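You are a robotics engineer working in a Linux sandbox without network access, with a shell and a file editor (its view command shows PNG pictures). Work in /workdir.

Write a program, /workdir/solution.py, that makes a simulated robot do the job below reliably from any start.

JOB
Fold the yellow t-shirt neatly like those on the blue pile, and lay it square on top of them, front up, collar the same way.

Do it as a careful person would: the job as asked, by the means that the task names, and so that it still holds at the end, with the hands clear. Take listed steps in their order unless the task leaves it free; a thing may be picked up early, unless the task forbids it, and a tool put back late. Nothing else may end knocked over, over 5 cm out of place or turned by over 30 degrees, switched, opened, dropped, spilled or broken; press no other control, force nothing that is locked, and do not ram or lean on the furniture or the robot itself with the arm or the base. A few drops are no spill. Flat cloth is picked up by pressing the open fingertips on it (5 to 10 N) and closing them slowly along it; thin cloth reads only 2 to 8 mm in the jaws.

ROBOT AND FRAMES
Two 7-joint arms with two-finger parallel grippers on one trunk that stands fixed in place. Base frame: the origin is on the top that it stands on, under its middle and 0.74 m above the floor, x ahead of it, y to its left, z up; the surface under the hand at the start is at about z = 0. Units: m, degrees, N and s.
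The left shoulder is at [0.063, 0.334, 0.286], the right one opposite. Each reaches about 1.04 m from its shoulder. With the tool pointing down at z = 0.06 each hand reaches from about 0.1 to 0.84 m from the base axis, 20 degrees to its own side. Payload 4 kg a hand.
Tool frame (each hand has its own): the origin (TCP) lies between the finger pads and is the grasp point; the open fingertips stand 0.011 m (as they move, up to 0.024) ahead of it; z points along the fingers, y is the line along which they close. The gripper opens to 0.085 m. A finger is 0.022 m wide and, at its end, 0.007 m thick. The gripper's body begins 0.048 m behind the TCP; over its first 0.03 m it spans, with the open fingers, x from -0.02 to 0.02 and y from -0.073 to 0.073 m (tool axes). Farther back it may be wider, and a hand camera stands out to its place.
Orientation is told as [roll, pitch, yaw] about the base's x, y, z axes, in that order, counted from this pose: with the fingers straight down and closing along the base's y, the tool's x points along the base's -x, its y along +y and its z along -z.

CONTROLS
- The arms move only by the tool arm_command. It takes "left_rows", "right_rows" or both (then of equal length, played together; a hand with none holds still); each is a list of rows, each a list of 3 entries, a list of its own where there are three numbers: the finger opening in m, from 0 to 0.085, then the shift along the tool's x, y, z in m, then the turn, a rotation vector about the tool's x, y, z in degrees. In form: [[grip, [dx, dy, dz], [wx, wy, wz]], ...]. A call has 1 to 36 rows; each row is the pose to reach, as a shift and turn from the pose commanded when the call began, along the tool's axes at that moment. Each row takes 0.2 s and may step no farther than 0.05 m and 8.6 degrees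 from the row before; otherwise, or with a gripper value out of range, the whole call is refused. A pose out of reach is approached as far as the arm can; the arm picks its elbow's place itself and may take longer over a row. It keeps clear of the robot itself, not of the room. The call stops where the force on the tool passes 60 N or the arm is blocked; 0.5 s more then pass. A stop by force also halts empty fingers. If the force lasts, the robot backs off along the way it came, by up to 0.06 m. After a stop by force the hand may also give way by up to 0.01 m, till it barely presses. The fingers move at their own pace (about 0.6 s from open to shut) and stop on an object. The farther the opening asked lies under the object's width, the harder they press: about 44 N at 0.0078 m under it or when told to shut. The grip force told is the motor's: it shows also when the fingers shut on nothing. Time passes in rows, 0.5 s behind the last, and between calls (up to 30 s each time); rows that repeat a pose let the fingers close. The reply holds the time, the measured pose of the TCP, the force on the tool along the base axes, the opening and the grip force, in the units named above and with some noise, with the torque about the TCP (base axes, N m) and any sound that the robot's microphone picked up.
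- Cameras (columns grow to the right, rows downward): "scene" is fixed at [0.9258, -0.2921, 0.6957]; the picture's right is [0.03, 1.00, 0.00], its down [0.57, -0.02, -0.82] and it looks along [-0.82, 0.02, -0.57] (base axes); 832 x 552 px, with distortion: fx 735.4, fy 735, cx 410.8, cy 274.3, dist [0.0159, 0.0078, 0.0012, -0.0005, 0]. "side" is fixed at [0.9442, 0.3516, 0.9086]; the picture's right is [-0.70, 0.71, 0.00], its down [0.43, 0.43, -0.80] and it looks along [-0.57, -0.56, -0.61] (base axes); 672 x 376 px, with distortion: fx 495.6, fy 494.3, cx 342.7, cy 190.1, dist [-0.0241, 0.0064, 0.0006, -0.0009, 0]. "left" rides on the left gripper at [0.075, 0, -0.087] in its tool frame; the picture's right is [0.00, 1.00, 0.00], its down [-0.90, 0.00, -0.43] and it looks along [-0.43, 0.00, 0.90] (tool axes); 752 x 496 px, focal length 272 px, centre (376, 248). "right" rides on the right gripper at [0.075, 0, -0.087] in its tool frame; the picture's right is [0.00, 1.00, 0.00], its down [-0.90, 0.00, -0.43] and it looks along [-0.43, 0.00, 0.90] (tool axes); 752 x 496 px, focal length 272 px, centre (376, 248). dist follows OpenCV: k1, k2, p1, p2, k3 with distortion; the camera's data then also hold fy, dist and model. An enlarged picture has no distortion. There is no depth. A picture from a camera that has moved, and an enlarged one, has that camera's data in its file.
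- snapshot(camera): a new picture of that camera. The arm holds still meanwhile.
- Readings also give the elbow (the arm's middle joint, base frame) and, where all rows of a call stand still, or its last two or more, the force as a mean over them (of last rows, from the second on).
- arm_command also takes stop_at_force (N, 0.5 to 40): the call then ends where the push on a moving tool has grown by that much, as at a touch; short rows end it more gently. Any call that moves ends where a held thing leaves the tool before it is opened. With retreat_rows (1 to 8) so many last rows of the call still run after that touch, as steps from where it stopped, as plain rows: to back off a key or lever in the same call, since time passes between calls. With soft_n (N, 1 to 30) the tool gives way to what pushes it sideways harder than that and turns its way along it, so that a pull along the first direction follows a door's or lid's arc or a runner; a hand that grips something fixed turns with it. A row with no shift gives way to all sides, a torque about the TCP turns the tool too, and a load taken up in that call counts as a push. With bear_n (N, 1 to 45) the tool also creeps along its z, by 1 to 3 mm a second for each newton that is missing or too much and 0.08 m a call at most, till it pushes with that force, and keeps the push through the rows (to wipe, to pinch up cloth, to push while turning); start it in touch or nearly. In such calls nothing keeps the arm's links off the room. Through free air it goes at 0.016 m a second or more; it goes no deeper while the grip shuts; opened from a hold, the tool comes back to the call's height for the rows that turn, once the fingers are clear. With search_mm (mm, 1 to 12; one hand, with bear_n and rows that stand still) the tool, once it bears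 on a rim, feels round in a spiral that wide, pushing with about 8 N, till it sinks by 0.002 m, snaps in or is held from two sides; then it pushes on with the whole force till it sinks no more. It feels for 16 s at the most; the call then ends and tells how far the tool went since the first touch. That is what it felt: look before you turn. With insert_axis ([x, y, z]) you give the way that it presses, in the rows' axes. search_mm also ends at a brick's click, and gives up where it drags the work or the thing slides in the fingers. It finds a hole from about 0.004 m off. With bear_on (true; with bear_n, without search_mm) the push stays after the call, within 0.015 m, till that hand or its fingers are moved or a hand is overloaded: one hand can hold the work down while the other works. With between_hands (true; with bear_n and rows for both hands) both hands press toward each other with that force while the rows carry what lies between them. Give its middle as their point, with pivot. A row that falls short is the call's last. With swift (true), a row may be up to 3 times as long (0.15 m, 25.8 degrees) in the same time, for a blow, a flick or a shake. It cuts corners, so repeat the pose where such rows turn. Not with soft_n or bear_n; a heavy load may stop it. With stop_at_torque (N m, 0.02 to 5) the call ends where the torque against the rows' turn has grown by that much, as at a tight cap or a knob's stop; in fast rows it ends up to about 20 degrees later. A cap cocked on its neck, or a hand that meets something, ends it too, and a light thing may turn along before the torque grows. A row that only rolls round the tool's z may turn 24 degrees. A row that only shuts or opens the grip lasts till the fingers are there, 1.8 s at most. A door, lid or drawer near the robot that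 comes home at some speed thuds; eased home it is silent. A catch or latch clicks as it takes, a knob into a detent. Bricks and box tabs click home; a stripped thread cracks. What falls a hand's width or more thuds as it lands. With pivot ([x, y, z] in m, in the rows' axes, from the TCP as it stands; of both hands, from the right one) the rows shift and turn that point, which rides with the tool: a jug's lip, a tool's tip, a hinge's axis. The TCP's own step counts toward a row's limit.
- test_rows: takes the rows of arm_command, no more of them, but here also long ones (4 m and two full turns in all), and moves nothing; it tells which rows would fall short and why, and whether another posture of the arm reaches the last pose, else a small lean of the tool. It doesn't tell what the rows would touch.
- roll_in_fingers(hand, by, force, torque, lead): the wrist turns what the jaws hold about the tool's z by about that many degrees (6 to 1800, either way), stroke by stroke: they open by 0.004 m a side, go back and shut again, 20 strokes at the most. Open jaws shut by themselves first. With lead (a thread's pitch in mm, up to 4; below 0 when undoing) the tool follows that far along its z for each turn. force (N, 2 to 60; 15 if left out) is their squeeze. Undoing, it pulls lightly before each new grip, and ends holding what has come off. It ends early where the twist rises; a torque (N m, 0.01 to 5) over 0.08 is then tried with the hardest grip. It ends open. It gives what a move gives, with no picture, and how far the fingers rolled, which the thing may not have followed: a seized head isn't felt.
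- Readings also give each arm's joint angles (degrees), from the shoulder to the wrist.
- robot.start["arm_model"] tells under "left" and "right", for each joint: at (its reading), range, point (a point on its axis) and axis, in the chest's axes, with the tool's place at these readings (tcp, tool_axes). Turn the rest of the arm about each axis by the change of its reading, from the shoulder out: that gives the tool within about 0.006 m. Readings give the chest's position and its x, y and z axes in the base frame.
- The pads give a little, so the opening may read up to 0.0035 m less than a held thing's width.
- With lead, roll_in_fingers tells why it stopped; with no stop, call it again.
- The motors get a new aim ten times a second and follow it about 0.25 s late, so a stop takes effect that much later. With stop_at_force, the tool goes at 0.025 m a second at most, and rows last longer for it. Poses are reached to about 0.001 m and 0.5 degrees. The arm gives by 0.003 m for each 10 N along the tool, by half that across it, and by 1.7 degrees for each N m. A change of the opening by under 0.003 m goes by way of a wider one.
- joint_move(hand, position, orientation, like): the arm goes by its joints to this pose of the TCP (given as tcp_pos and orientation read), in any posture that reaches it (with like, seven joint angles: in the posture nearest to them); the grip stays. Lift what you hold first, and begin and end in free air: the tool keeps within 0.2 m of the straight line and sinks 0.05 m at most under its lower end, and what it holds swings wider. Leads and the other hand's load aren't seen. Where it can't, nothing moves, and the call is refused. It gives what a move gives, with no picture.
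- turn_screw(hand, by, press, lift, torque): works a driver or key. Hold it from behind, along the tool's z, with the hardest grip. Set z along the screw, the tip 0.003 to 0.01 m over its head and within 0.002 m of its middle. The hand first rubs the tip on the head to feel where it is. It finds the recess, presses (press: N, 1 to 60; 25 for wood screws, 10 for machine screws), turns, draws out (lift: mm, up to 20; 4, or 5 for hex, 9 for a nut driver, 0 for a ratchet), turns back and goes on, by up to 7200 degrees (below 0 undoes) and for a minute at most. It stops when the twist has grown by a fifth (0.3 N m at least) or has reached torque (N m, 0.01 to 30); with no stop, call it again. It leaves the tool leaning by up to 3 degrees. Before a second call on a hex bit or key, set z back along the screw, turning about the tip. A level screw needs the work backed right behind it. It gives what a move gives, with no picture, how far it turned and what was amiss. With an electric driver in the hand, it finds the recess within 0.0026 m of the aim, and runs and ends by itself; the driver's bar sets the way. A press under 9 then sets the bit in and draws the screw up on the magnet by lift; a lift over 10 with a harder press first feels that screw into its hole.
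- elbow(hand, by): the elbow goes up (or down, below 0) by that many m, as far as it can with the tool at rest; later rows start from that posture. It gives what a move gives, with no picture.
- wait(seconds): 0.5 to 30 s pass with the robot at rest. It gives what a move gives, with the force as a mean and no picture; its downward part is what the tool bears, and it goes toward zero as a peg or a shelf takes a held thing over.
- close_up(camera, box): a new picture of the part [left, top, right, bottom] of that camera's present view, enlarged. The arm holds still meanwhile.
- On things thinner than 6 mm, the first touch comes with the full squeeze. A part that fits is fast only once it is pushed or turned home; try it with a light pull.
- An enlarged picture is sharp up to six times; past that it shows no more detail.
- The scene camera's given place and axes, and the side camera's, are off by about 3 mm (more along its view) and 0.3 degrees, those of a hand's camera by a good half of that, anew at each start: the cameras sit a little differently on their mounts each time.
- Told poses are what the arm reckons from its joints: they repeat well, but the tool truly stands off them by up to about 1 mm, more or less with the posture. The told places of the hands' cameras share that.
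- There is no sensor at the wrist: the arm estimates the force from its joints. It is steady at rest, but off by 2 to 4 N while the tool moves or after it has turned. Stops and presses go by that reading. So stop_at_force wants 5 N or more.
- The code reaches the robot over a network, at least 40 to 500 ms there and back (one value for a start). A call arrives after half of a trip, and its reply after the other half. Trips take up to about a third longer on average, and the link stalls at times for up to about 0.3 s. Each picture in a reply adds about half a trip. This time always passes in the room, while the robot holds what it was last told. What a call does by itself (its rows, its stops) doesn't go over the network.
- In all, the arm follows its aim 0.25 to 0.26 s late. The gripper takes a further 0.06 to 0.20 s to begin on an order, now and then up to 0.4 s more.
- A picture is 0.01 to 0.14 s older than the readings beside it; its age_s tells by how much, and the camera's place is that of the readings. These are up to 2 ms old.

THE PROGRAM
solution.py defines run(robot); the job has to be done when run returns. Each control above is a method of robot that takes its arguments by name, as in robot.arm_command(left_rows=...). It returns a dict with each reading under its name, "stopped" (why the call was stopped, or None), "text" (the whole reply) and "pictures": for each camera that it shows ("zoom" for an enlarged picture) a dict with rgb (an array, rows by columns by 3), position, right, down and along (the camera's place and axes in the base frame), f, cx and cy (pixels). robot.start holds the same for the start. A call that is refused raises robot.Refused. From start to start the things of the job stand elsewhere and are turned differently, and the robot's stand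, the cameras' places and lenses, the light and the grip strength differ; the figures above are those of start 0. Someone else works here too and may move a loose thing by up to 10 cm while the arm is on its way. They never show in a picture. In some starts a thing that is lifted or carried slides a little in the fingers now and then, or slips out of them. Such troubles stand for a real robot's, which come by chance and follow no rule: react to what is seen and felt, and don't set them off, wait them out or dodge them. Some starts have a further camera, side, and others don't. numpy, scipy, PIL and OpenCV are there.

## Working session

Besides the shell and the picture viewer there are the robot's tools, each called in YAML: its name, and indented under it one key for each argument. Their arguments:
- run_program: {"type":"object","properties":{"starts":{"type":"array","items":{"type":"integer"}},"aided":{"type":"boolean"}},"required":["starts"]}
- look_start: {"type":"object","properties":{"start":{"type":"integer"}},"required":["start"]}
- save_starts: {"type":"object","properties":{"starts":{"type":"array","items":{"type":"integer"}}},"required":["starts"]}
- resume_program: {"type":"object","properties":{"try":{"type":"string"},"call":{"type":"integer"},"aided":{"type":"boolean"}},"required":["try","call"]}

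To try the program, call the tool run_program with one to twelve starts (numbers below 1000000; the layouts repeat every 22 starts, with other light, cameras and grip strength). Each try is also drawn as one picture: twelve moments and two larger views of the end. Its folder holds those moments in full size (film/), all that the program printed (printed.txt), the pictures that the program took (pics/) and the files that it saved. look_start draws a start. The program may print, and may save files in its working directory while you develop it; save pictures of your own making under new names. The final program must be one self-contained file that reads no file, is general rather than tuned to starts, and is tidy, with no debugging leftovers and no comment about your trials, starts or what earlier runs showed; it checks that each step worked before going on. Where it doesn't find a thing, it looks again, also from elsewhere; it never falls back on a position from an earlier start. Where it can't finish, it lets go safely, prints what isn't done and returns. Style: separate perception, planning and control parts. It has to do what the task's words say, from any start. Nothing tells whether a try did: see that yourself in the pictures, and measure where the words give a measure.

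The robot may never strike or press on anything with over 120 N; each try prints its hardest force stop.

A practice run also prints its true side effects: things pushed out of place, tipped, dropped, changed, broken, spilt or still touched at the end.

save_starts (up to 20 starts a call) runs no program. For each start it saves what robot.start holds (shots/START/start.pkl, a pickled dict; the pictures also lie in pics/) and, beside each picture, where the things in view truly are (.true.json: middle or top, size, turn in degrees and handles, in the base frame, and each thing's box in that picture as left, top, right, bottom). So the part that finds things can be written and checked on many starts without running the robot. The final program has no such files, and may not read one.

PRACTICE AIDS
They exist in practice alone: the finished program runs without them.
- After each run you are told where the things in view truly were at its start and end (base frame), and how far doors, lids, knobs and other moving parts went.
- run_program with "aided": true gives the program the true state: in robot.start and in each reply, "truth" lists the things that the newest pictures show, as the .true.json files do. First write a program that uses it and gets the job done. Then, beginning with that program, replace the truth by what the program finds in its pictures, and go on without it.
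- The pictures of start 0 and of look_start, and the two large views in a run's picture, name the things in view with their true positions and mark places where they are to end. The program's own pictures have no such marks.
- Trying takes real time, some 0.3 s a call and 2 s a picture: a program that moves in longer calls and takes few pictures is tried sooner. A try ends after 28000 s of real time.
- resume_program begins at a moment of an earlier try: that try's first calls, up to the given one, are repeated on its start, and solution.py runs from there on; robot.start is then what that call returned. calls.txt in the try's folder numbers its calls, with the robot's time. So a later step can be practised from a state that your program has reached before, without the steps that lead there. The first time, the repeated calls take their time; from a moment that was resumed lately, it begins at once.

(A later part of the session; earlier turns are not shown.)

View /workdir/dev/m.png

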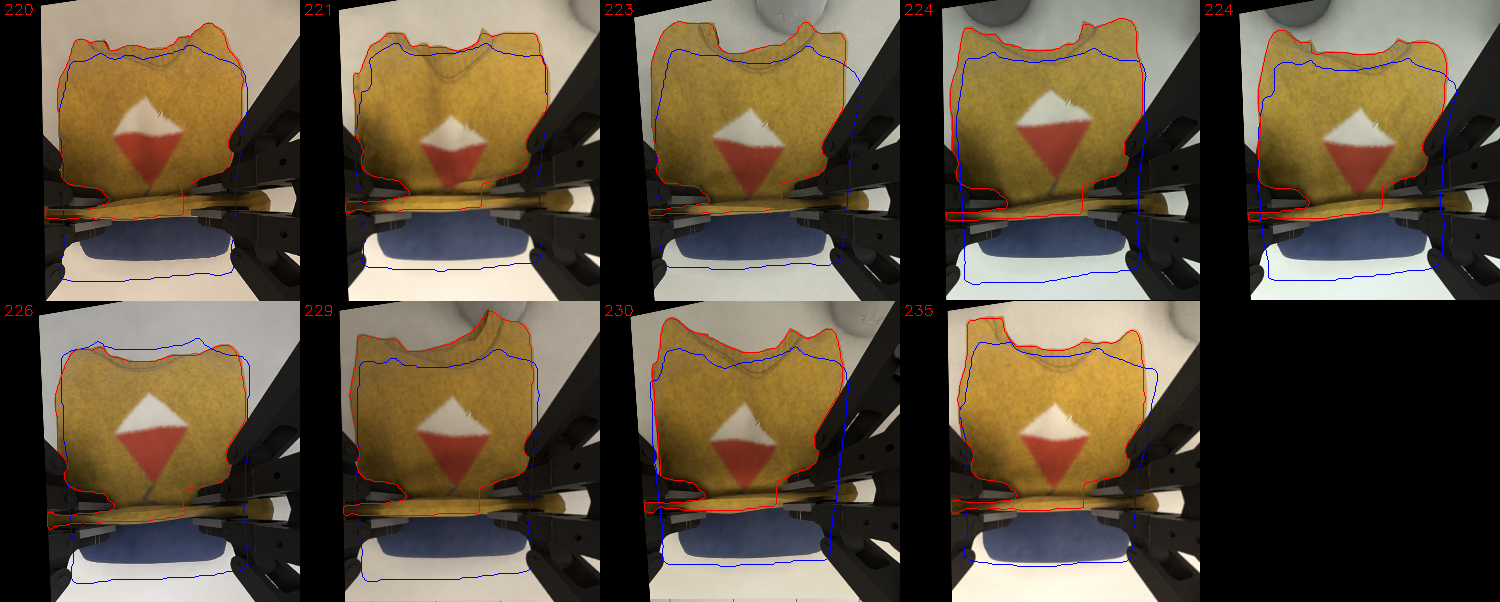

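```bash
cd /workdir && ls && wc -l src/* && cat build.py && cat src/a_head.py src/f_job.py
```

```text
build.py
dev
log.txt
pics
runs
shots
solution.py
src
start0
   75 src/a_head.py
  434 src/b_see.py
  126 src/c_kin.py
  280 src/d_plan.py
  129 src/e_arms.py
  382 src/f_job.py
 1426 total
import sys,glob,re,pickle
s=''.join(open(f).read() for f in sorted(glob.glob('/workdir/src/*.py')))
if 'final' in sys.argv: s=''.join(l for l in s.splitlines(True) if not l.rstrip().endswith('# dev'))
if 'resume' in sys.argv:
    run,step=sys.argv[2:4]; step,_,k=step.partition(':')
    L=open(f'/workdir/runs/{run}/log.txt').read()
    st=eval(re.findall(rf'===== {step}\nSTATE (.*)',L)[int(k or -1)])
    n=int(re.findall(r'start(\d+)',run)[0])
    p=pickle.load(open(f'/workdir/shots/{n if n<40 else n%22}/start.pkl','rb'))
    st['start']={k:p[k] for k in('arm_model','chest position')}
    if len(sys.argv)>4: st['variant']=eval(sys.argv[4])
    s=s.replace('RESUME = None',f'RESUME = {st!r}')
    print([l.strip()[:50] for l in open(f'/workdir/runs/{run}/calls.txt') if abs(float(l.split()[1])-st['clock'])<3.5],st['clock'])
if 'manual' in sys.argv:
    n,step,E,Yp,ex=sys.argv[2:7]; n=int(n); E=float(E)
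    p=pickle.load(open(f'/workdir/shots/{n%22}/start.pkl','rb'))
    st=dict(step=step,edge=E,pile=[[E-.176,float(Yp)],[-1.,-.02],.229,.187,.042],expected=eval(ex),start={k:p[k] for k in('arm_model','chest position')})
    if len(sys.argv)>7: st['variant']=eval(sys.argv[7])
    s=s.replace('RESUME = None',f'RESUME = {st!r}')
import os
if os.environ.get('EXP'): s+=open('/workdir/dev/'+os.environ['EXP']+'.py').read()
open('/workdir/solution.py','w').write(s); compile(s,'s','exec'); print(len(s.splitlines()),'lines')
"""Fold the yellow t-shirt like those on the blue pile and lay it on top of them."""
from contextlib import suppress
from dataclasses import dataclass, replace
import time, pickle, traceback  # dev

import cv2
import numpy as np
from numpy.linalg import norm
from scipy import ndimage
from scipy.spatial.transform import Rotation

LEFT, RIGHT = HANDS = ("left", "right")

# The cut of the shirt in m, across from its middle line and up from its hem.
HALF_BODY = 0.16
ARMPIT_UP = 0.245
SLEEVE_TIP = (0.245, 0.335)
COLLAR_POINT = (0.047, 0.427)
CUFF = 0.096
LENGTH = 0.41
T0 = time.time(); np.set_printoptions(precision=3, suppress=True, legacy='1.25')  # dev
STAGE = [""]  # dev
RESUME = None  # dev
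GIVE_UP = 380  # dev
FAULT = None  # dev
def log(*a):  # dev
    with open("log.txt", "a") as f: print(*[np.round(x, 4) if isinstance(x, (np.ndarray, float)) else x for x in a], file=f)  # dev


# ---------------------------------------------------------------------------
# Geometry
# ---------------------------------------------------------------------------

def unit(angle):
    return np.array([np.cos(np.radians(angle)), np.sin(np.radians(angle))])


def heading(vector):
    return np.degrees(np.arctan2(vector[1], vector[0]))


def normal(vector):
    """The vector turned a quarter to the left."""
    return np.array([-vector[1], vector[0]])


def direction(vector):
    return vector / max(norm(vector), 1e-9)


def at(xy, z):
    return np.array([xy[0], xy[1], z], float)


def nearest_turn(angle, to, period=360.0):
    return to + (angle - to + period / 2) % period - period / 2


def angle_between(a, b):
    return np.degrees(np.arccos(np.clip((np.trace(a.T @ b) - 1) / 2, -1, 1)))


def fit_line(points):
    """A point on the line through the points, its direction along them, and their scatter."""
    fit = cv2.fitLine(np.float32(points * 1000), cv2.DIST_HUBER, 0, 0.01, 0.001).ravel().astype(float)
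    way, point = fit[:2], fit[2:] / 1000
    if way @ (points[-1] - points[0]) < 0:
        way = -way
    return point, way, np.sqrt(np.mean(((points - point) @ normal(way)) ** 2))


def crossing(point_a, way_a, point_b, way_b):
    return point_a + way_a * ((point_b - point_a) @ normal(way_b)) / (way_a @ normal(way_b))




# ---------------------------------------------------------------------------
# Control: the job
# ---------------------------------------------------------------------------

class Missed(Setback):
    """A step failed before it disturbed the shirt, so it can simply be tried again."""


class Job:
    def __init__(self, robot):
        self.arms = Arms(robot)
        self.chains = self.arms.chains
        self.start_pictures = [robot.start["pictures"][hand] for hand in HANDS if hand in robot.start["pictures"]]
        self.edge = self.pile = self.place = self.expected = None
        self.spreads = self.turns = self.layings = 0
        self.face_down = False
        self.last_aim = np.zeros(2)

    # Looking

    def make_way(self, hand, target):
        """The leg that takes the other hand out of this one's way to the target; it is empty if the other holds on."""
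        other = RIGHT if hand == LEFT else LEFT
        y = max(target[1] + 0.35, 0.1) if other == LEFT else min(target[1] - 0.35, -0.3)
        return {} if self.arms.poses[other].grip == SHUT else {other: Pose([0.36, y, 0.33], 180, OPEN)}

    def view(self, hand, target, height):
        """A picture of the table round the target."""
        self.arms.move({**self.make_way(hand, target), hand: view_pose(self.chains[hand], target, height)})
        self.arms.raise_elbows()
        return self.arms.picture(hand)

    def cloth_in(self, picture, level=CLOTH_LEVEL):
        cloth = Cloth(TopView(picture, level), self.edge)
        if not cloth.found:
            raise Setback("the shirt is not where it should be")
        return cloth

    def look(self, hand, target, height, level=CLOTH_LEVEL):
        """The shirt near the target; a second look is taken if the first one does not show all of it."""
        cloth = self.cloth_in(self.view(hand, target, height), level)
        if not cloth.whole and norm(cloth.centre - target) > 0.03:
            cloth = self.cloth_in(self.view(hand, cloth.centre, max(height, 0.42)), level)
        return cloth

    def survey(self):
        """Finds the table's edge and measures the pile."""
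        self.arms.swing(LEFT, Pose([0.36, 0.2, 0.38], 180, OPEN, (-5, 0)))
        self.arms.swing(RIGHT, Pose([0.36, -0.3, 0.42], 180, OPEN, (-3, 0)))
        edges, pile = [], None
        for picture in self.look_round():
            edges += filter(None, [find_table_edge(picture)])
            pile = find_pile(picture, 0.04) or pile
            if pile and len(edges) > 2:
                break
        if not (pile and edges):
            raise Missed("the pile or the table's edge is not to be seen")
        pair = [self.view(LEFT, pile.centre + (0, y), 0.3) for y in (-0.08, 0.08)]
        pile = find_pile(pair[0], pile.height) or pile
        height = surface_level(pair, pile.centre) + FACE_DROP
        self.edge, self.pile = np.median(edges), find_pile(pair[1], height) or replace(pile, height=height)
        log("edge", edges, "pile", self.pile)  # dev
        self.place = Workplace(self.edge, self.pile, self.chains[RIGHT].shoulder)
        return self.take_sleeve

    def look_round(self):
        yield from self.start_pictures
        yield from map(self.arms.picture, HANDS)
        for hand, target in ((LEFT, (0.3, 0.0)), (LEFT, (0.3, 0.45)), (LEFT, (0.5, 0.2)), (RIGHT, (0.4, -0.6))):
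            yield self.view(hand, target, 0.42)

    def locate_pile(self):
        for shift in ((0, 0), (0, 0.12), (0.08, -0.1), (-0.08, 0)):
            pile = find_pile(self.view(LEFT, self.pile.centre + shift, 0.38), self.pile.height)
            if pile and pile.length * pile.width > 0.85 * self.pile.length * self.pile.width:
                self.pile = pile
                log("pile", pile)  # dev
                return True
        return False

    def find_shirt(self):
        for hand, target in ((RIGHT, self.place.middle), (RIGHT, (0.3, -0.65)), (LEFT, self.pile.centre)):
            cloth = Cloth(TopView(self.view(hand, target, 0.42)), self.edge)
            if cloth.found:
                return self.look(RIGHT if cloth.centre[1] < 0.05 else LEFT, cloth.centre, 0.28 if cloth.area < 0.05 else 0.42)
        raise Missed("the shirt is not to be seen")

    # Gripping

    def pinch(self, cloth, pinches):
        """Takes hold of the cloth, after a last look whether it still lies as it did, and tries the hold."""
        if not all(pinches.values()):
            raise Setback("the place to grip is out of reach")
        log("pinch", pinches)  # dev
        above = {hand: pinch.pose(0.1, pinch.opening) for hand, pinch in pinches.items()}
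        apart = {hand: pose.shifted([0, 0.07 if hand == LEFT else -0.07, 0.05]) for hand, pose in above.items()}
        hand, pinch = list(pinches.items())[-1]
        try:
            self.arms.move(*([apart, above] if len(pinches) == 2 else [{**self.make_way(hand, pinch.point), **above}]))
        except Setback as setback:
            self.park(pinches)
            raise Missed(f"the way to the shirt is blocked: {setback}") from setback
        confirmed, self.last_aim = norm(pinch.point - self.last_aim) < 0.015, pinch.point
        if not (confirmed or cloth.unmoved_at(pinch.point, TopView(self.arms.picture(hand), cloth.view.level))):
            raise Missed("the shirt seems to have moved")
        try:
            self.arms.move(*(dict(zip(pinches, poses)) for poses in zip(*(pinch.approach() for pinch in pinches.values()))))
            self.carry({hand: pinch.pose(0.015, SHUT) for hand, pinch in pinches.items()})
        except Setback as setback:
            self.release(pinches)
            raise Missed(f"the pinch failed: {setback}") from setback

    def carry(self, *legs, **options):
        self.arms.move(*legs, **options)
        if any(self.arms.poses[hand].grip == SHUT and not self.arms.holds(hand) for hand in HANDS):
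            raise Setback("the shirt slipped out of the fingers")

    def release(self, hands, away=(0, 0)):
        opened = {hand: replace(self.arms.poses[hand], grip=AJAR) for hand in hands}
        self.arms.move(opened, *({hand: pose.shifted(at(away, z)) for hand, pose in opened.items()} for z in (0.02, 0.11)))

    def smooth_out(self, away, opening):
        """Both hands let go of an edge and brush the ridge that the pinch has raised flat, off the cloth."""
        opened = {hand: replace(self.arms.poses[hand], grip=opening) for hand in HANDS}
        self.arms.move(*({hand: pose.shifted(at(reach * opening * away, z)) for hand, pose in opened.items()}
                         for reach, z in (*[(0, 0)] * 4, (0.5, 0.004), (1.1, 0.015), (1.5, 0.06))), step=0.008)
        self.arms.move(self.shifted_hands([0, 0, 0.06]))

    def shifted_hands(self, shift):
        return {hand: self.arms.poses[hand].shifted(shift) for hand in HANDS}

    def between_hands(self):
        return np.mean([self.arms.poses[hand].fingertips[:2] for hand in HANDS], axis=0)

    def draw_out(self):
        self.arms.raise_elbows()
        held = self.arms.poses[RIGHT]
        aside = Pose([0.36, max(self.place.end, held.position[1]) + 0.28, 0.33], 180, OPEN)
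        self.carry({RIGHT: held.shifted([0, 0, max(0.2 - held.position[2], 0)]), LEFT: aside}, *self.place.draw_out())

    def let_go(self):
        """Lays down whatever is held and takes both hands up and clear."""
        with suppress(Setback):
            if self.arms.holds(RIGHT):
                self.release([LEFT])
                self.draw_out()
            elif self.arms.holds(LEFT):
                self.arms.move(*self.place.set_down(self.arms.poses[LEFT]))
        shut = [hand for hand in HANDS if self.arms.poses[hand].grip == SHUT]
        if shut:
            with suppress(Setback):
                self.release(shut)
        self.park(HANDS)

    def park(self, hands):
        for hand in hands:
            with suppress(Setback):
                self.arms.swing(hand, Pose([0.38, 0.3 if hand == LEFT else -0.3, 0.36], 180))

    # The steps; each returns the one that is to follow.

    def take_sleeve(self):
        """Draws the shirt out along the table by one sleeve."""
        cloth = self.find_shirt()
        pinch = first_hold(self.chains[RIGHT], cloth, self.edge, self.pile)
        self.pinch(cloth, {RIGHT: pinch})
        if pinch.point[1] < self.place.end - 0.15 and self.locate_pile():
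            self.place = Workplace(self.edge, self.pile, self.chains[RIGHT].shoulder)
        self.draw_out()
        return self.spread

    def spread(self):
        """Takes the other sleeve too and lays the body out flat."""
        cloth = self.cloth_in(self.view(LEFT, self.place.middle + (0, 0.15), 0.25))
        held = self.arms.poses[RIGHT].position[:2]
        cuff = find_far_cuff(cloth, held)
        log("far cuff", cuff)  # dev
        if norm(cuff.tip - held) < 0.28:
            raise Setback("the shirt has not come apart")
        self.pinch(cloth, {LEFT: plan_pinch(self.chains[LEFT], cuff_point(cuff), cuff.out, 170)})
        self.spreads = 0
        return self.lay_flat()

    def lay_flat(self):
        span = norm(self.arms.poses[LEFT].fingertips - self.arms.poses[RIGHT].fingertips)
        self.carry(*self.place.spread_by_sleeves(np.clip(span - 0.01, 0.2, 0.42)))
        self.release([RIGHT])
        self.spreads += 1
        return self.take_hem

    def take_hem(self):
        """Takes the hem corner under the held sleeve."""
        cloth = self.cloth_in(self.view(RIGHT, self.place.middle + (0.08, 0), 0.28))
        hem = find_hem(cloth, unit(0))
        log("hem", hem)  # dev
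        if not hem or norm(hem[1].corner - self.arms.poses[LEFT].position[:2]) < 0.13:
            return self.change_hold(cloth)
        self.pinch(cloth, {RIGHT: plan_pinch(self.chains[RIGHT], hem[1].point(*HEM_HOLD), hem[1].out, 180)})
        self.carry(self.place.gather())
        self.turns = 0
        return self.turn_over

    def change_hold(self, cloth):
        """A shirt that hung by a sleeve and a hem corner shows its free sleeve, pointing to the hand that had the hem."""
        if self.spreads > 4:
            raise Setback("the hem does not lie straight")
        cuff = find_free_cuff(cloth)
        log("free cuff", cuff)  # dev
        if cuff.out[1] > 0:
            self.release([LEFT])
            return self.take_both_sleeves
        self.pinch(cloth, {RIGHT: plan_pinch(self.chains[RIGHT], cuff_point(cuff), cuff.out, 180)})
        return self.lay_flat()

    def take_both_sleeves(self):
        """Takes the shirt anew by its free sleeve and the end opposite, and lays it out again."""
        cloth = self.look(RIGHT, self.place.middle + (0.05, 0), 0.36)
        self.pinch(cloth, sleeves_hold(self.chains, cloth, find_free_cuff(cloth), self.edge, self.pile))
        return self.lay_flat()

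    def turn_over(self):
        """Lays the shirt on its other face, draws it in until the far sleeve is on the table and folds the near side."""
        goal = self.place.far_side
        self.turns += 1
        self.arms.raise_elbows()
        self.carry(*self.place.lay_face_down())
        for pulls_left in (3, 2, 1, 0):
            hem_part, collar_part = (self.cloth_in(self.arms.picture(hand)) for hand in (RIGHT, LEFT))
            side = self.far_side(hem_part, collar_part)[0]
            overhang = (side.point(HALF_BODY, 0.3) - goal.corner) @ goal.out
            log("drag", overhang)  # dev
            if overhang < 0.008 or not pulls_left:
                break
            self.carry(self.shifted_hands(min(overhang, 0.06) * np.array([-0.5, 0, 0.9])))
        self.face_down = not (hem_part.front_shows or collar_part.front_shows)
        self.carry(*self.place.near_fold(side), step=0.035)
        self.release(HANDS, 0.015 * side.out)
        return self.take_far_side

    def far_side(self, hem_part, collar_part):
        """The far side of the spread shirt, and the length that it loses in creases."""
        side = find_side(hem_part, self.place.far_side.up)
        log("side", side, "want", self.place.far_side.corner)  # dev
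        if not side:
            raise Setback("the shirt does not lie flat")
        log("   true", true_to_collar(collar_part, side), len(hem_part.motif), len(collar_part.motif))  # dev
        return true_to_collar(collar_part, side)

    def take_far_side(self):
        """Folds the far side in if the first fold is right; if not, lifts the shirt by that side to lay it anew."""
        cloth = self.look(RIGHT, self.place.far_side.point(0.07, LENGTH / 2), 0.42)
        side, creased = self.far_side(cloth, cloth)
        cuff = find_sleeve(cloth, side)
        if not cuff:
            raise Setback("the far sleeve does not lie spread out")
        middles = [side.point(0, up) for up in np.linspace(0.04, 0.34, 7)]
        near_half = np.array([norm(cloth.rim(middle, -side.out) - middle) for middle in middles])
        log("cuff", cuff, cuff and side.coordinates(cuff.tip), "half widths", near_half)  # dev
        right = self.face_down and creased < 0.015 and np.abs(near_half - self.place.width / 2).max() < 0.02
        if FAULT == "flip" and self.turns == 1: right = False  # dev
        if not right and self.turns > 5:
            raise Setback("the first fold does not come out straight")
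        pinches = side_hold(self.chains, side, cuff, self.edge)
        self.pinch(cloth, pinches)
        if not right:
            self.carry(self.shifted_hands([0, 0, 0.25]))
            return self.turn_over
        self.carry(*self.place.far_fold(side, pinches, near_half.mean()), step=0.035)
        self.expected = self.between_hands() + (-0.03, 0.03)
        self.release(HANDS, (-0.015, 0))
        return self.fold_in_half

    def fold_in_half(self):
        """Lays the chest over the hem, which brings the front up."""
        cloth = self.look(RIGHT, self.expected, 0.33, 0.008)
        strip = fitted_box(cloth, unit(90))
        log("strip", strip, strip.beyond(cloth.outline))  # dev
        if (abs(strip.width - self.place.width) > 0.022 or abs(strip.length - LENGTH) > 0.025
                or strip.beyond(cloth.outline)[2:].max() > 0.02):
            raise Setback("the sides are not folded to the pile's width")
        hold = shoulder_hold(strip, cloth)
        self.pinch(cloth, hold.pinches)
        self.carry(*half_fold_legs(hold, self.pile.length, self.place.half_fold_y), step=0.04)
        self.expected = self.between_hands() + 0.07 * strip.up
        self.smooth_out(-strip.up, 0.02)
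        self.layings = 0
        return self.pick_up

    def pick_up(self):
        """Takes the folded shirt from the table to the pile."""
        if not self.locate_pile():
            raise Missed("the pile is not to be seen")
        cloth = self.look(RIGHT, self.expected, 0.28, 0.012)
        box = fitted_box(cloth, unit(-90))
        log("bundle", box, box.beyond(cloth.outline))  # dev
        fault = folding_fault(cloth, box, self.pile, slack=0.025)
        if fault:
            raise Setback(fault)
        return self.lay_on_pile(cloth, box)

    def lay_on_pile(self, cloth, box):
        hold = fold_hold(box, cloth)
        self.pinch(cloth, hold.pinches)
        self.carry(*approach_legs(hold, self.pile), step=0.04)
        self.arms.raise_elbows()
        self.pile = track_pile(self.arms.picture(RIGHT), self.pile)
        skew = 0.0
        for tries_left in (2, 1, 0):
            *lowering, setting_down = laying_legs(hold, self.pile, skew)
            self.carry(*lowering, step=0.03)
            offset = collar_offset(self.arms.picture(LEFT), self.pile)
            if abs(offset) < 0.005 or not tries_left:
                break
            self.carry(*lowering[-2::-1], step=0.03)
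            skew = np.clip(skew + offset, -0.025, 0.025)
        self.carry(setting_down, step=0.03)
        self.smooth_out(-self.pile.up, 0.03)
        self.layings += 1
        return self.check

    def check(self):
        """Measures the shirt on the pile, and lays it again if it is not square on it."""
        picture = self.view(LEFT, self.pile.centre - (0.06, 0), 0.36)
        cloth = self.cloth_in(picture, self.pile.height + 0.012)
        self.pile = track_pile(picture, self.pile)
        box = replace(fitted_box(cloth, self.pile.up), height=self.pile.height)
        log("result", self.pile.beyond(cloth.outline), box, box.beyond(cloth.outline), cloth.front_shows)  # dev
        fault = folding_fault(cloth, box, self.pile)
        off = np.abs(self.pile.beyond(cloth.outline)).max()
        if FAULT == "relay": return self.lay_on_pile(cloth, box) if self.layings < 3 else None  # dev
        if not fault and off > SIZE_TOLERANCE and self.layings < 3:
            return self.lay_on_pile(cloth, box)
        if FAULT == "check" and not hasattr(self, "faulted"): fault = self.faulted = "test"  # dev
        if fault or off > SIZE_TOLERANCE:
            raise Setback(fault or "it does not lie square on the pile")
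        return None

    def work(self):
        """Takes the steps in turn. A miss is tried again at once; after a worse setback the folding begins anew."""
        step, misses, restarts = self.survey, 0, 0
        if RESUME: step = getattr(self, RESUME["step"])  # dev
        while step:
            log("=====", step.__name__); STAGE[0] = step.__name__  # dev
            if self.pile: log("STATE", repr(dict(step=step.__name__, clock=self.arms.readings["clock"], edge=float(self.edge), pile=[np.array(v).tolist() for v in vars(self.pile).values()], expected=np.array(self.expected).tolist(), poses={h: [np.array(v).tolist() for v in vars(p).values()] for h, p in self.arms.poses.items()})))  # dev
            if self.arms.readings["clock"] > GIVE_UP and step.__name__ in ("take_sleeve", "turn_over"): return print("GAVE UP")  # dev
            try:
                if FAULT == step.__name__ != "check" and not hasattr(self, "faulted"): self.faulted = 1; raise Setback("test")  # dev
                step, misses = step(), 0
            except Setback as setback:
                print(f"Setback in {step.__name__}: {setback}.")
                log(f"Setback in {step.__name__}: {setback}.")  # dev
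                misses += 1
                if isinstance(setback, Missed) and misses < 3:
                    continue
                self.let_go()
                if not self.place or restarts == 8:
                    print(f"Not done: the shirt does not lie neatly folded on the pile; {setback}.")
                    return
                step, misses, restarts = self.take_sleeve, 0, restarts + 1
        print("Done: the shirt lies folded on the pile.")


def run(robot):
    if RESUME: robot.start.update(RESUME["start"]); robot.start.setdefault("pictures", {})  # dev
    job = Job(robot)
    global VARIANT, FAULT  # dev
    FAULT = None  # dev
    k = int(np.random.default_rng().integers(8))  # dev
    VARIANT = {}; FAULT = ("check", "check", "check", "check", "fold_in_half", "fold_in_half", "take_far_side", "turn_over")[k]  # dev
    if RESUME:  # dev
        job.edge, job.expected = RESUME["edge"], np.array(RESUME["expected"])  # dev
        job.pile = Box(*(np.array(v) if isinstance(v, list) else v for v in RESUME["pile"]))  # dev
        job.place = Workplace(job.edge, job.pile, job.chains[RIGHT].shoulder)  # dev
        job.arms.poses.update({h: Pose(*p) for h, p in RESUME.get("poses", {}).items()}); job.arms.readings.setdefault("stopped", None); job.arms.readings.setdefault("text", ""); job.arms.report("resume")  # dev
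        VARIANT = RESUME.get("variant") or VARIANT  # dev
    globals().update(VARIANT)  # dev
    log("variant", str((VARIANT, FAULT)).replace(" ", ""))  # dev
    try: return job.work()  # dev
    except Exception: log(traceback.format_exc()); print("CRASH"); return  # dev
    job.work()
```

```bash
cd /workdir && cat src/b_see.py
```

```text
# ---------------------------------------------------------------------------
# Perception: pictures and the map of the table
# ---------------------------------------------------------------------------

CELL = 0.002
MAP_ORIGIN = np.array([-0.06, -1.0])
MAP_SHAPE = (440, 850)
CLOTH_LEVEL = 0.004
OPEN_FINGERS = np.array([[0, 496], [0, 440], [90, 365], [165, 355], [245, 274], [507, 274], [587, 355],
                         [662, 365], [752, 440], [752, 496]])
SHUT_FINGERS = np.array([[60, 496], [290, 345], [333, 335], [345, 262], [407, 262], [419, 335], [462, 345], [692, 496]])


def project(picture, points):
    """Pixels of base-frame points in a hand camera's picture."""
    offset = points - picture["position"]
    depth = np.maximum(offset @ picture["along"], 1e-3)
    return np.stack([picture["f"] * (offset @ picture["right"]) / depth + picture["cx"] - 0.5,
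                     picture["f"] * (offset @ picture["down"]) / depth + picture["cy"] - 0.5], -1)


def unproject(picture, pixels, z):
    """Where the rays of these pixels meet the level z."""
    slopes = (pixels + 0.5 - [picture["cx"], picture["cy"]]) / picture["f"]
    rays = slopes @ np.array([picture["right"], picture["down"]]) + picture["along"]
    eye = np.asarray(picture["position"])
    return eye[:2] + rays[:, :2] * ((z - eye[2]) / np.minimum(rays[:, 2:], -1e-3))


def map_points(z):
    rows, columns = np.indices(MAP_SHAPE, np.float32)
    return np.dstack([MAP_ORIGIN[0] + CELL * rows, MAP_ORIGIN[1] + CELL * columns, np.full(MAP_SHAPE, z)])


def clear_of_fingers(picture):
    fingers = SHUT_FINGERS if picture.get("shut") else OPEN_FINGERS
    return cv2.fillPoly(np.ones(picture["rgb"].shape[:2], np.uint8), [fingers], 0)


def balanced(picture):
    """The picture's colours relative to the pale table and floor."""
    rgb = cv2.GaussianBlur(np.float32(picture["rgb"]), (0, 0), 0.7) + 4
    sample = rgb[::4, ::4].reshape(-1, 3)
    pale = sample[(sample.min(1) > 0.62 * sample.max(1)) & (sample.min(1) > 70)]
    return rgb / (np.median(pale, axis=0) if len(pale) > 100 else 180)


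def yellowness(rgb):
    return (rgb[..., 0] - rgb[..., 2]) / (rgb[..., 0] + 0.1)


def blueness(rgb):
    return (rgb[..., 2] - np.maximum(rgb[..., 0], rgb[..., 1])) / (rgb[..., 2] + 0.03)


def largest_patch(mask):
    """The largest connected part of a mask with its holes filled, and that part's border."""
    mask = cv2.morphologyEx(np.uint8(mask), cv2.MORPH_OPEN, np.ones((3, 3), np.uint8))
    borders = cv2.findContours(mask, cv2.RETR_EXTERNAL, cv2.CHAIN_APPROX_NONE)[0]
    if not borders:
        return mask > 0, np.zeros((0, 2), int)
    border = max(borders, key=cv2.contourArea)
    return cv2.drawContours(np.zeros_like(mask), [border], 0, 1, -1) > 0, border[:, 0]


class TopView:
    """A hand camera's picture redrawn as a map of one level: rows run along x, columns along y."""

    def __init__(self, picture, level=CLOTH_LEVEL):
        self.level = level
        pixels = np.float32(project(picture, map_points(level)))
        self.seen = cv2.remap(clear_of_fingers(picture), pixels, None, cv2.INTER_NEAREST) > 0
        self.rgb = cv2.remap(np.float32(balanced(picture)), pixels, None, cv2.INTER_LINEAR,
                             borderMode=cv2.BORDER_REPLICATE)
        self.yellow = self.seen & (yellowness(self.rgb) > 0.33)
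        self.red = self.yellow & (self.rgb[..., 1] < 0.5 * self.rgb[..., 0])


def sample(image, points):
    """Values of a map at base-frame points."""
    cells = (np.asarray(points) - MAP_ORIGIN) / CELL
    return ndimage.map_coordinates(image, np.moveaxis(cells, -1, 0), output=np.float32, order=1)


def patch_points(origin, way_a, span_a, way_b, span_b, pitch=0.004):
    a, b = np.meshgrid(np.arange(*span_a, pitch), np.arange(*span_b, pitch), indexing="ij")
    return origin + a[..., None] * way_a + b[..., None] * way_b


def find_table_edge(picture):
    """The x of the table's front edge: the nearest long break in its plain top. None if there is none."""
    view = TopView(picture, 0.0)
    plain = view.seen & (view.rgb.min(2) > 0.45) & (np.abs(yellowness(view.rgb)) < 0.2)
    plain = ndimage.binary_erosion(ndimage.binary_closing(plain, iterations=3), iterations=6)
    smooth = cv2.blur(np.log(view.rgb), (25, 2))
    change = np.abs(np.roll(smooth, -2, 0) - np.roll(smooth, 1, 0)).max(2)
    width = plain.sum(1)
    share = ((change > 0.022) & plain).sum(1) / np.maximum(width, 120)
    strength = (np.minimum(change, 0.2) * plain).sum(1) / np.maximum(width, 120)
    x = MAP_ORIGIN[0] + CELL * np.arange(MAP_SHAPE[0])
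    rows = np.flatnonzero((share > 0.35) & (x > 0.3))
    if not len(rows):
        return None
    return x[rows[0] + np.argmax(strength[rows[0]:rows[0] + 4])]


# ---------------------------------------------------------------------------
# Perception: the shirt
# ---------------------------------------------------------------------------

@dataclass
class Side:
    """One side of the shirt lying flat: its hem corner and the ways to the collar and off the cloth."""
    corner: np.ndarray
    up: np.ndarray
    out: np.ndarray

    def point(self, across, up):
        return self.corner + (across - HALF_BODY) * self.out + up * self.up

    def coordinates(self, points):
        return (points - self.corner) @ self.out + HALF_BODY, (points - self.corner) @ self.up


@dataclass
class Cuff:
    """The end of a sleeve: its outer corner, the way along it from there, and the way off the cloth."""
    tip: np.ndarray
    along: np.ndarray
    out: np.ndarray
    score: float


class Cloth:
    """The shirt's silhouette in a top view. Its outline runs anticlockwise, a point for each cell."""

    def __init__(self, view, table_edge):
        self.view = view
        on_table = MAP_ORIGIN[0] + CELL * np.arange(MAP_SHAPE[0]) < table_edge + 0.06
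        self.mask, border = largest_patch(view.yellow & on_table[:, None])
        self.area = self.mask.sum() * CELL ** 2
        self.found = self.area > 0.004
        if not self.found:
            return
        self.centre = MAP_ORIGIN + CELL * np.argwhere(self.mask).mean(0)
        self.whole = (ndimage.binary_dilation(self.mask, iterations=2) & ~view.seen).sum() < 15
        self.motif = MAP_ORIGIN + CELL * np.argwhere(view.red & self.mask)
        self.front_shows = len(self.motif) * CELL ** 2 > 3e-4
        points = MAP_ORIGIN + CELL * ndimage.gaussian_filter1d(border[:, ::-1] * 1.0, 1.0, axis=0, mode="wrap")
        if cv2.contourArea(np.float32(points), True) < 0:
            points = points[::-1]
        run = np.r_[0, np.cumsum(norm(np.diff(points, axis=0), axis=1))]
        self.outline = np.column_stack([np.interp(np.arange(0, run[-1], CELL), run, part) for part in points.T])

    def stretch(self, index, start, end):
        """The outline from start to end, both counted in m from the point with this index."""
        steps = np.arange(round(start / CELL), round(end / CELL), 1 if end > start else -1)
        return self.outline[(index + steps) % len(self.outline)]

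    def bends(self, leg):
        """How sharply the outline turns at each point, in degrees; corners count up, notches down."""
        count = round(leg / CELL)
        before = self.outline - np.roll(self.outline, count, 0)
        after = np.roll(self.outline, -count, 0) - self.outline
        return nearest_turn(heading(after.T) - heading(before.T), 0)

    def corners(self, leg, least):
        bends = self.bends(leg)
        peaks = bends == ndimage.maximum_filter1d(bends, 2 * round(leg / CELL) + 1, mode="wrap")
        in_view = sample(ndimage.minimum_filter(self.view.seen, 9), self.outline) > 0.5
        return np.flatnonzero(peaks & (bends > least) & in_view)

    def cover(self, origin, way_a, span_a, way_b, span_b):
        """The share of a rectangle that the cloth covers."""
        return sample(self.mask, patch_points(origin, way_a, span_a, way_b, span_b)).mean()

    def rim(self, start, way):
        """Where the cloth ends on the way from a point inside it."""
        points = start + np.arange(0, 0.5, 0.001)[:, None] * way
        return points[np.argmax(sample(self.mask, points) < 0.5)]

    def unmoved_at(self, point, view):
        """Whether a newer view shows the cloth round this point where it was."""
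        points = patch_points(point, unit(0), (-0.05, 0.05), unit(90), (-0.05, 0.05))
        both = np.minimum(sample(self.view.seen, points), sample(view.seen, points)) > 0.5
        changed = np.abs(sample(self.view.yellow, points) - sample(view.yellow, points)) > 0.5
        log("    changed", float((changed & both).sum() / max(both.sum(), 1)), "seen", float(both.mean()))  # dev
        return (changed & both).sum() <= 0.2 * both.sum()


def stitch_contrast(cloth, start, end, out):
    """How clearly a dark line of stitches runs just inside this edge of the cloth."""
    points = patch_points(start, -out, (0.002, 0.028), direction(end - start), (0.012, norm(end - start) - 0.012), 0.001)
    shade = np.log(sample(cloth.view.rgb[..., 0], points))
    dips = np.minimum(shade[:-8], shade[8:]) - shade[4:-4]
    return np.median(ndimage.maximum_filter1d(ndimage.uniform_filter1d(dips, 12, axis=1), 3, axis=0), axis=1).max()


def find_cuffs(cloth):
    """Sleeve ends on the outline, the clearest first: short hemmed edges between two corners."""
    corners, bends = cloth.corners(0.016, 45), cloth.bends(0.016)
    cuffs = []
    for first, second in zip(corners, np.roll(corners, -1)):
        a, b = cloth.outline[first], cloth.outline[second]
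        run = (second - first) % len(cloth.outline) * CELL
        if not 0.7 * CUFF < norm(b - a) < 1.25 * CUFF or run > 1.2 * norm(b - a):
            continue
        _, way, scatter = fit_line(cloth.stretch(first, 0.008, run - 0.008))
        out = -normal(way)
        score = (min(stitch_contrast(cloth, a, b, out), 0.1) / 0.1 - scatter / 0.005
                 - abs(norm(b - a) - CUFF) / 0.05 - max(0, 75 - min(bends[first], bends[second])) / 40)
        # A sleeve's upper edge is longer than its lower one, so the tip is the corner farther from a notch.
        notches = np.flatnonzero(bends < -30)
        before = ((first - notches) % len(bends)).min(initial=len(bends))
        after = ((notches - second) % len(bends)).min(initial=len(bends))
        cuffs.append(Cuff(a, way, out, score) if before + 0.02 / CELL > after else Cuff(b, -way, out, score))
    return sorted(cuffs, key=lambda cuff: -cuff.score)


def find_far_cuff(cloth, held):
    """The far sleeve's end of a shirt that has been drawn out by its other sleeve, with its collar to the left.

    A sleeve that has rolled up shows no cuff; it is then taken for the far end's corner on the collar's side.
    """
    pull = direction(cloth.centre - held)
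    far = (cloth.outline @ pull).max() - 0.07
    end = cloth.outline[cloth.outline @ pull > far]
    corner = end[np.argmax(end @ (pull + 0.8 * normal(pull)))]
    for cuff in find_cuffs(cloth):
        likely = norm(cuff.tip - corner) < 0.03 and cuff.out @ pull > 0.4
        if cuff.tip @ pull > far - 0.03 and cuff.score > (-0.7 if likely else 0.1):
            return cuff
    return Cuff(corner + 0.006 * normal(pull), -normal(pull), pull, -np.inf)


def find_free_cuff(cloth):
    """The sleeve's end that trails last of a shirt drawn in over the table's edge; failing a cuff, its last corner."""
    corner = cloth.outline[np.argmax(cloth.outline[:, 0])]
    for cuff in find_cuffs(cloth):
        if cuff.score > -0.5 and cuff.tip[0] > corner[0] - 0.1:
            return cuff
    return Cuff(corner, unit(135), unit(45), -np.inf)


def find_hem(cloth, out):
    """The two corners of a hem that lies straight and faces about this way, anticlockwise, or None."""
    corners = cloth.corners(0.04, 55)
    for first, second in zip(corners, np.roll(corners, -1)):
        run = (second - first) % len(cloth.outline) * CELL
        if abs(run - 2 * HALF_BODY) > 0.07:
            continue
        _, way, scatter = fit_line(cloth.stretch(first, 0.015, run - 0.015))
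        if scatter < 0.012 and -normal(way) @ out > 0.6:
            return [Side(sharp_corner(cloth, first), normal(way), -way), Side(sharp_corner(cloth, second), normal(way), way)]
    return None


def sharp_corner(cloth, index):
    """Where the two edges that meet near this point of the outline would cross."""
    before, after = fit_line(cloth.stretch(index, -0.012, -0.06)), fit_line(cloth.stretch(index, 0.012, 0.06))
    return crossing(*before[:2], *after[:2]) if abs(before[1] @ after[1]) < 0.7 else cloth.outline[index]


def find_side(cloth, up):
    """The side that runs from a hem corner about this way with the cloth to its left, or None."""
    sides = []
    for index in cloth.corners(0.03, 55):
        hem_point, hem_way, _ = fit_line(cloth.stretch(index, -0.012, -0.045))
        point, way, scatter = fit_line(cloth.stretch(index, 0.02, 0.13))
        if scatter < 0.004 and way @ up > 0.85 and abs(way @ hem_way) < 0.5:
            sides.append(Side(crossing(point, way, hem_point, hem_way), way, -normal(way)))
    return min(sides, key=lambda side: side.corner @ up, default=None)


def true_to_collar(cloth, side):
    """The side turned so that it fits the collar's point, and how much of its length is lost in creases."""
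    across, up = side.coordinates(cloth.outline)
    point = cloth.outline[np.argmax(np.where(np.abs(across - COLLAR_POINT[0] - 0.02) < 0.065, up, -np.inf))]
    seen, flat = point - side.corner, side.point(*COLLAR_POINT) - side.corner
    way = unit(heading(side.up) + heading(seen) - heading(flat))
    return Side(side.corner, way, -normal(way)), norm(flat) - norm(seen)


def find_sleeve(cloth, side):
    """The end of the sleeve on this side, or None if the sleeve does not lie spread out."""
    across, up = side.coordinates(cloth.outline)
    tip = cloth.outline[np.argmax(np.where((up > 0.2) & (up < 0.42), across + 0.2 * up, -np.inf))]
    if side.coordinates(tip)[0] < HALF_BODY + 0.04:
        return None
    for cuff in find_cuffs(cloth):
        if norm(cuff.tip - tip) < 0.03:
            return cuff
    return Cuff(tip, direction(-side.out - 1.7 * side.up), direction(1.7 * side.out - side.up), -np.inf)


# ---------------------------------------------------------------------------
# Perception: folded shirts
# ---------------------------------------------------------------------------

FACE_DROP, RIM_DROP = 0.007, 0.014  # How far a folded shirt's chest and its rounded rim lie under its top.
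COLLAR_RISE = 0.012
SIZE_TOLERANCE, STICK_OUT = 0.025, 0.015


@dataclass
class Box:
    """A folded shirt or a pile of them; up points to the collar."""
    centre: np.ndarray
    up: np.ndarray
    length: float
    width: float
    height: float = 0.0

    def point(self, up, left):
        return self.centre + up * self.up + left * normal(self.up)

    def corners(self):
        return np.array([self.point(a * self.length / 2, b * self.width / 2)
                         for a, b in ((1, 1), (1, -1), (-1, -1), (-1, 1))])

    def beyond(self, points):
        """How far the points reach past the upper, lower, left and right edge."""
        ways = np.array([self.up, -self.up, normal(self.up), -normal(self.up)])
        return ((points - self.centre) @ ways.T).max(0) - np.repeat([self.length, self.width], 2) / 2


def pile_border(picture):
    """The pixels round the blue pile, or None unless all of it shows."""
    inner = ndimage.binary_erosion(clear_of_fingers(picture), iterations=2)
    blue = ndimage.binary_erosion(blueness(balanced(picture)) > 0.17)
    best, best_area = None, 0.02
    for border in cv2.findContours(np.uint8(ndimage.binary_dilation(blue, iterations=3)),
                                   cv2.RETR_EXTERNAL, cv2.CHAIN_APPROX_NONE)[0]:
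        pixels = border[:, 0]
        ground = np.float32(unproject(picture, pixels, 0.0))
        area = cv2.contourArea(ground)
        if (best_area < area < 0.15 and area > 0.75 * np.prod(cv2.minAreaRect(ground)[1])
                and inner[pixels[:, 1], pixels[:, 0]].all()):
            best, best_area = pixels, area
    return best


def bounding_box(points, up):
    """The rectangle round the points whose up is nearest to the given way."""
    angle = cv2.minAreaRect(np.float32(points * 1000))[2]
    up = unit(nearest_turn(angle, heading(up), 90))
    axes = np.array([up, normal(up)])
    low, high = (points @ axes.T).min(0), (points @ axes.T).max(0)
    return Box((low + high) / 2 @ axes, up, *(high - low))


def fitted_box(cloth, up):
    """The rectangle that the cloth's edges follow, leaving out what sticks out."""
    box = bounding_box(cloth.outline, up)
    shares = np.linspace(-0.4, 0.4, 17)
    for _ in range(2):
        left = normal(box.up)
        sides = [np.array([cloth.rim(box.point(share * box.length, 0), way) for share in shares]) for way in (left, -left)]
        ends = [np.array([cloth.rim(box.point(0, share * box.width), way) for share in shares]) for way in (box.up, -box.up)]
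        up = direction(fit_line(sides[0])[1] + fit_line(sides[1])[1])
        top, bottom = np.median(ends @ up, axis=1)
        high, low = np.median(sides @ normal(up), axis=1)
        box = Box((top + bottom) / 2 * up + (high + low) / 2 * normal(up), up, top - bottom, high - low)
    return box


def collar_notch(points, box):
    """How far the outline falls back between the collar's two points at the box's upper end."""
    up, left = (points - box.centre) @ box.up, (points - box.centre) @ normal(box.up)

    def reach(low, high):
        return up[(left > low) & (left < high)].max(initial=0.0)

    return (reach(0.03, 0.075) + reach(-0.075, -0.03)) / 2 - reach(-0.012, 0.012)


def find_pile(picture, height):
    """The top of the pile in a picture taken from about above it, or None."""
    border = pile_border(picture)
    if border is None:
        return None
    points = unproject(picture, border, height - RIM_DROP)
    box = max((bounding_box(points, unit(angle)) for angle in (0, 90, 180, 270)),
              key=lambda option: (option.length > option.width, collar_notch(points, option)))
    return replace(box, height=height)


def surface_level(pictures, centre):
    """The level at which the weave round this point looks alike in two pictures from different places."""
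    patch = patch_points(centre, unit(0), (-0.07, 0.07), unit(90), (-0.06, 0.06), 0.001)
    shades = [np.log(np.float32(picture["rgb"]).sum(2) + 10) for picture in pictures]

    def likeness(level):
        points = np.dstack([patch, np.full(patch.shape[:2], level)])
        views = [cv2.remap(shade, np.float32(project(picture, points)), None, cv2.INTER_LINEAR)
                 for shade, picture in zip(shades, pictures)]
        weaves = [(cv2.GaussianBlur(view, (0, 0), 1.2) - cv2.GaussianBlur(view, (0, 0), 4)).ravel() for view in views]
        return np.corrcoef(*weaves)[0, 1]

    return max(np.arange(0.01, 0.12, 0.001), key=likeness)


def track_pile(picture, pile):
    """Where a mostly hidden pile is now: it has gone as far as its blue shows outside its former place."""
    view = TopView(picture, pile.height - RIM_DROP)
    blue = ndimage.binary_opening(view.seen & (blueness(view.rgb) > 0.17), iterations=3)
    points = MAP_ORIGIN + CELL * np.argwhere(blue)
    points = points[norm(points - pile.centre, axis=1) < 0.26]
    if not len(points):
        return pile
    beyond = pile.beyond(points)
    log("track", beyond)  # dev
    up, down, left, right = beyond * (beyond > 0.022)
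    return replace(pile, centre=pile.point(up - down, left - right))


def collar_offset(picture, pile):
    """How far to the left of the pile's middle line the collar end of the shirt on it lies."""
    points = MAP_ORIGIN + CELL * np.argwhere(largest_patch(TopView(picture, pile.height + 0.012).yellow)[0]) - pile.centre
    left = points[points @ pile.up > pile.length / 2 - 0.06] @ normal(pile.up)
    log("collar", *(np.array([left.min(), left.max()]) if len(left) else ()))  # dev
    return (left.min() + left.max()) / 2 if len(left) and abs(np.ptp(left) - pile.width) < 0.05 else 0.0


def folding_fault(cloth, box, pile, slack=0.0):
    """What keeps the shirt with this box, collar up, from being folded like those on the pile, or None."""
    beyond = box.beyond(cloth.outline)
    if not cloth.front_shows or abs((cloth.motif.mean(0) - box.centre) @ normal(box.up)) > SIZE_TOLERANCE + slack:
        return "its front does not show in the middle"
    if max(abs(box.length + beyond[0] - pile.length), abs(box.width - pile.width)) > SIZE_TOLERANCE + slack:
        return "it is not the size of the others"
    if (beyond - [COLLAR_RISE, 0, 0, 0]).max() > STICK_OUT + slack:
        return "a part of it sticks out"
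    return None
```

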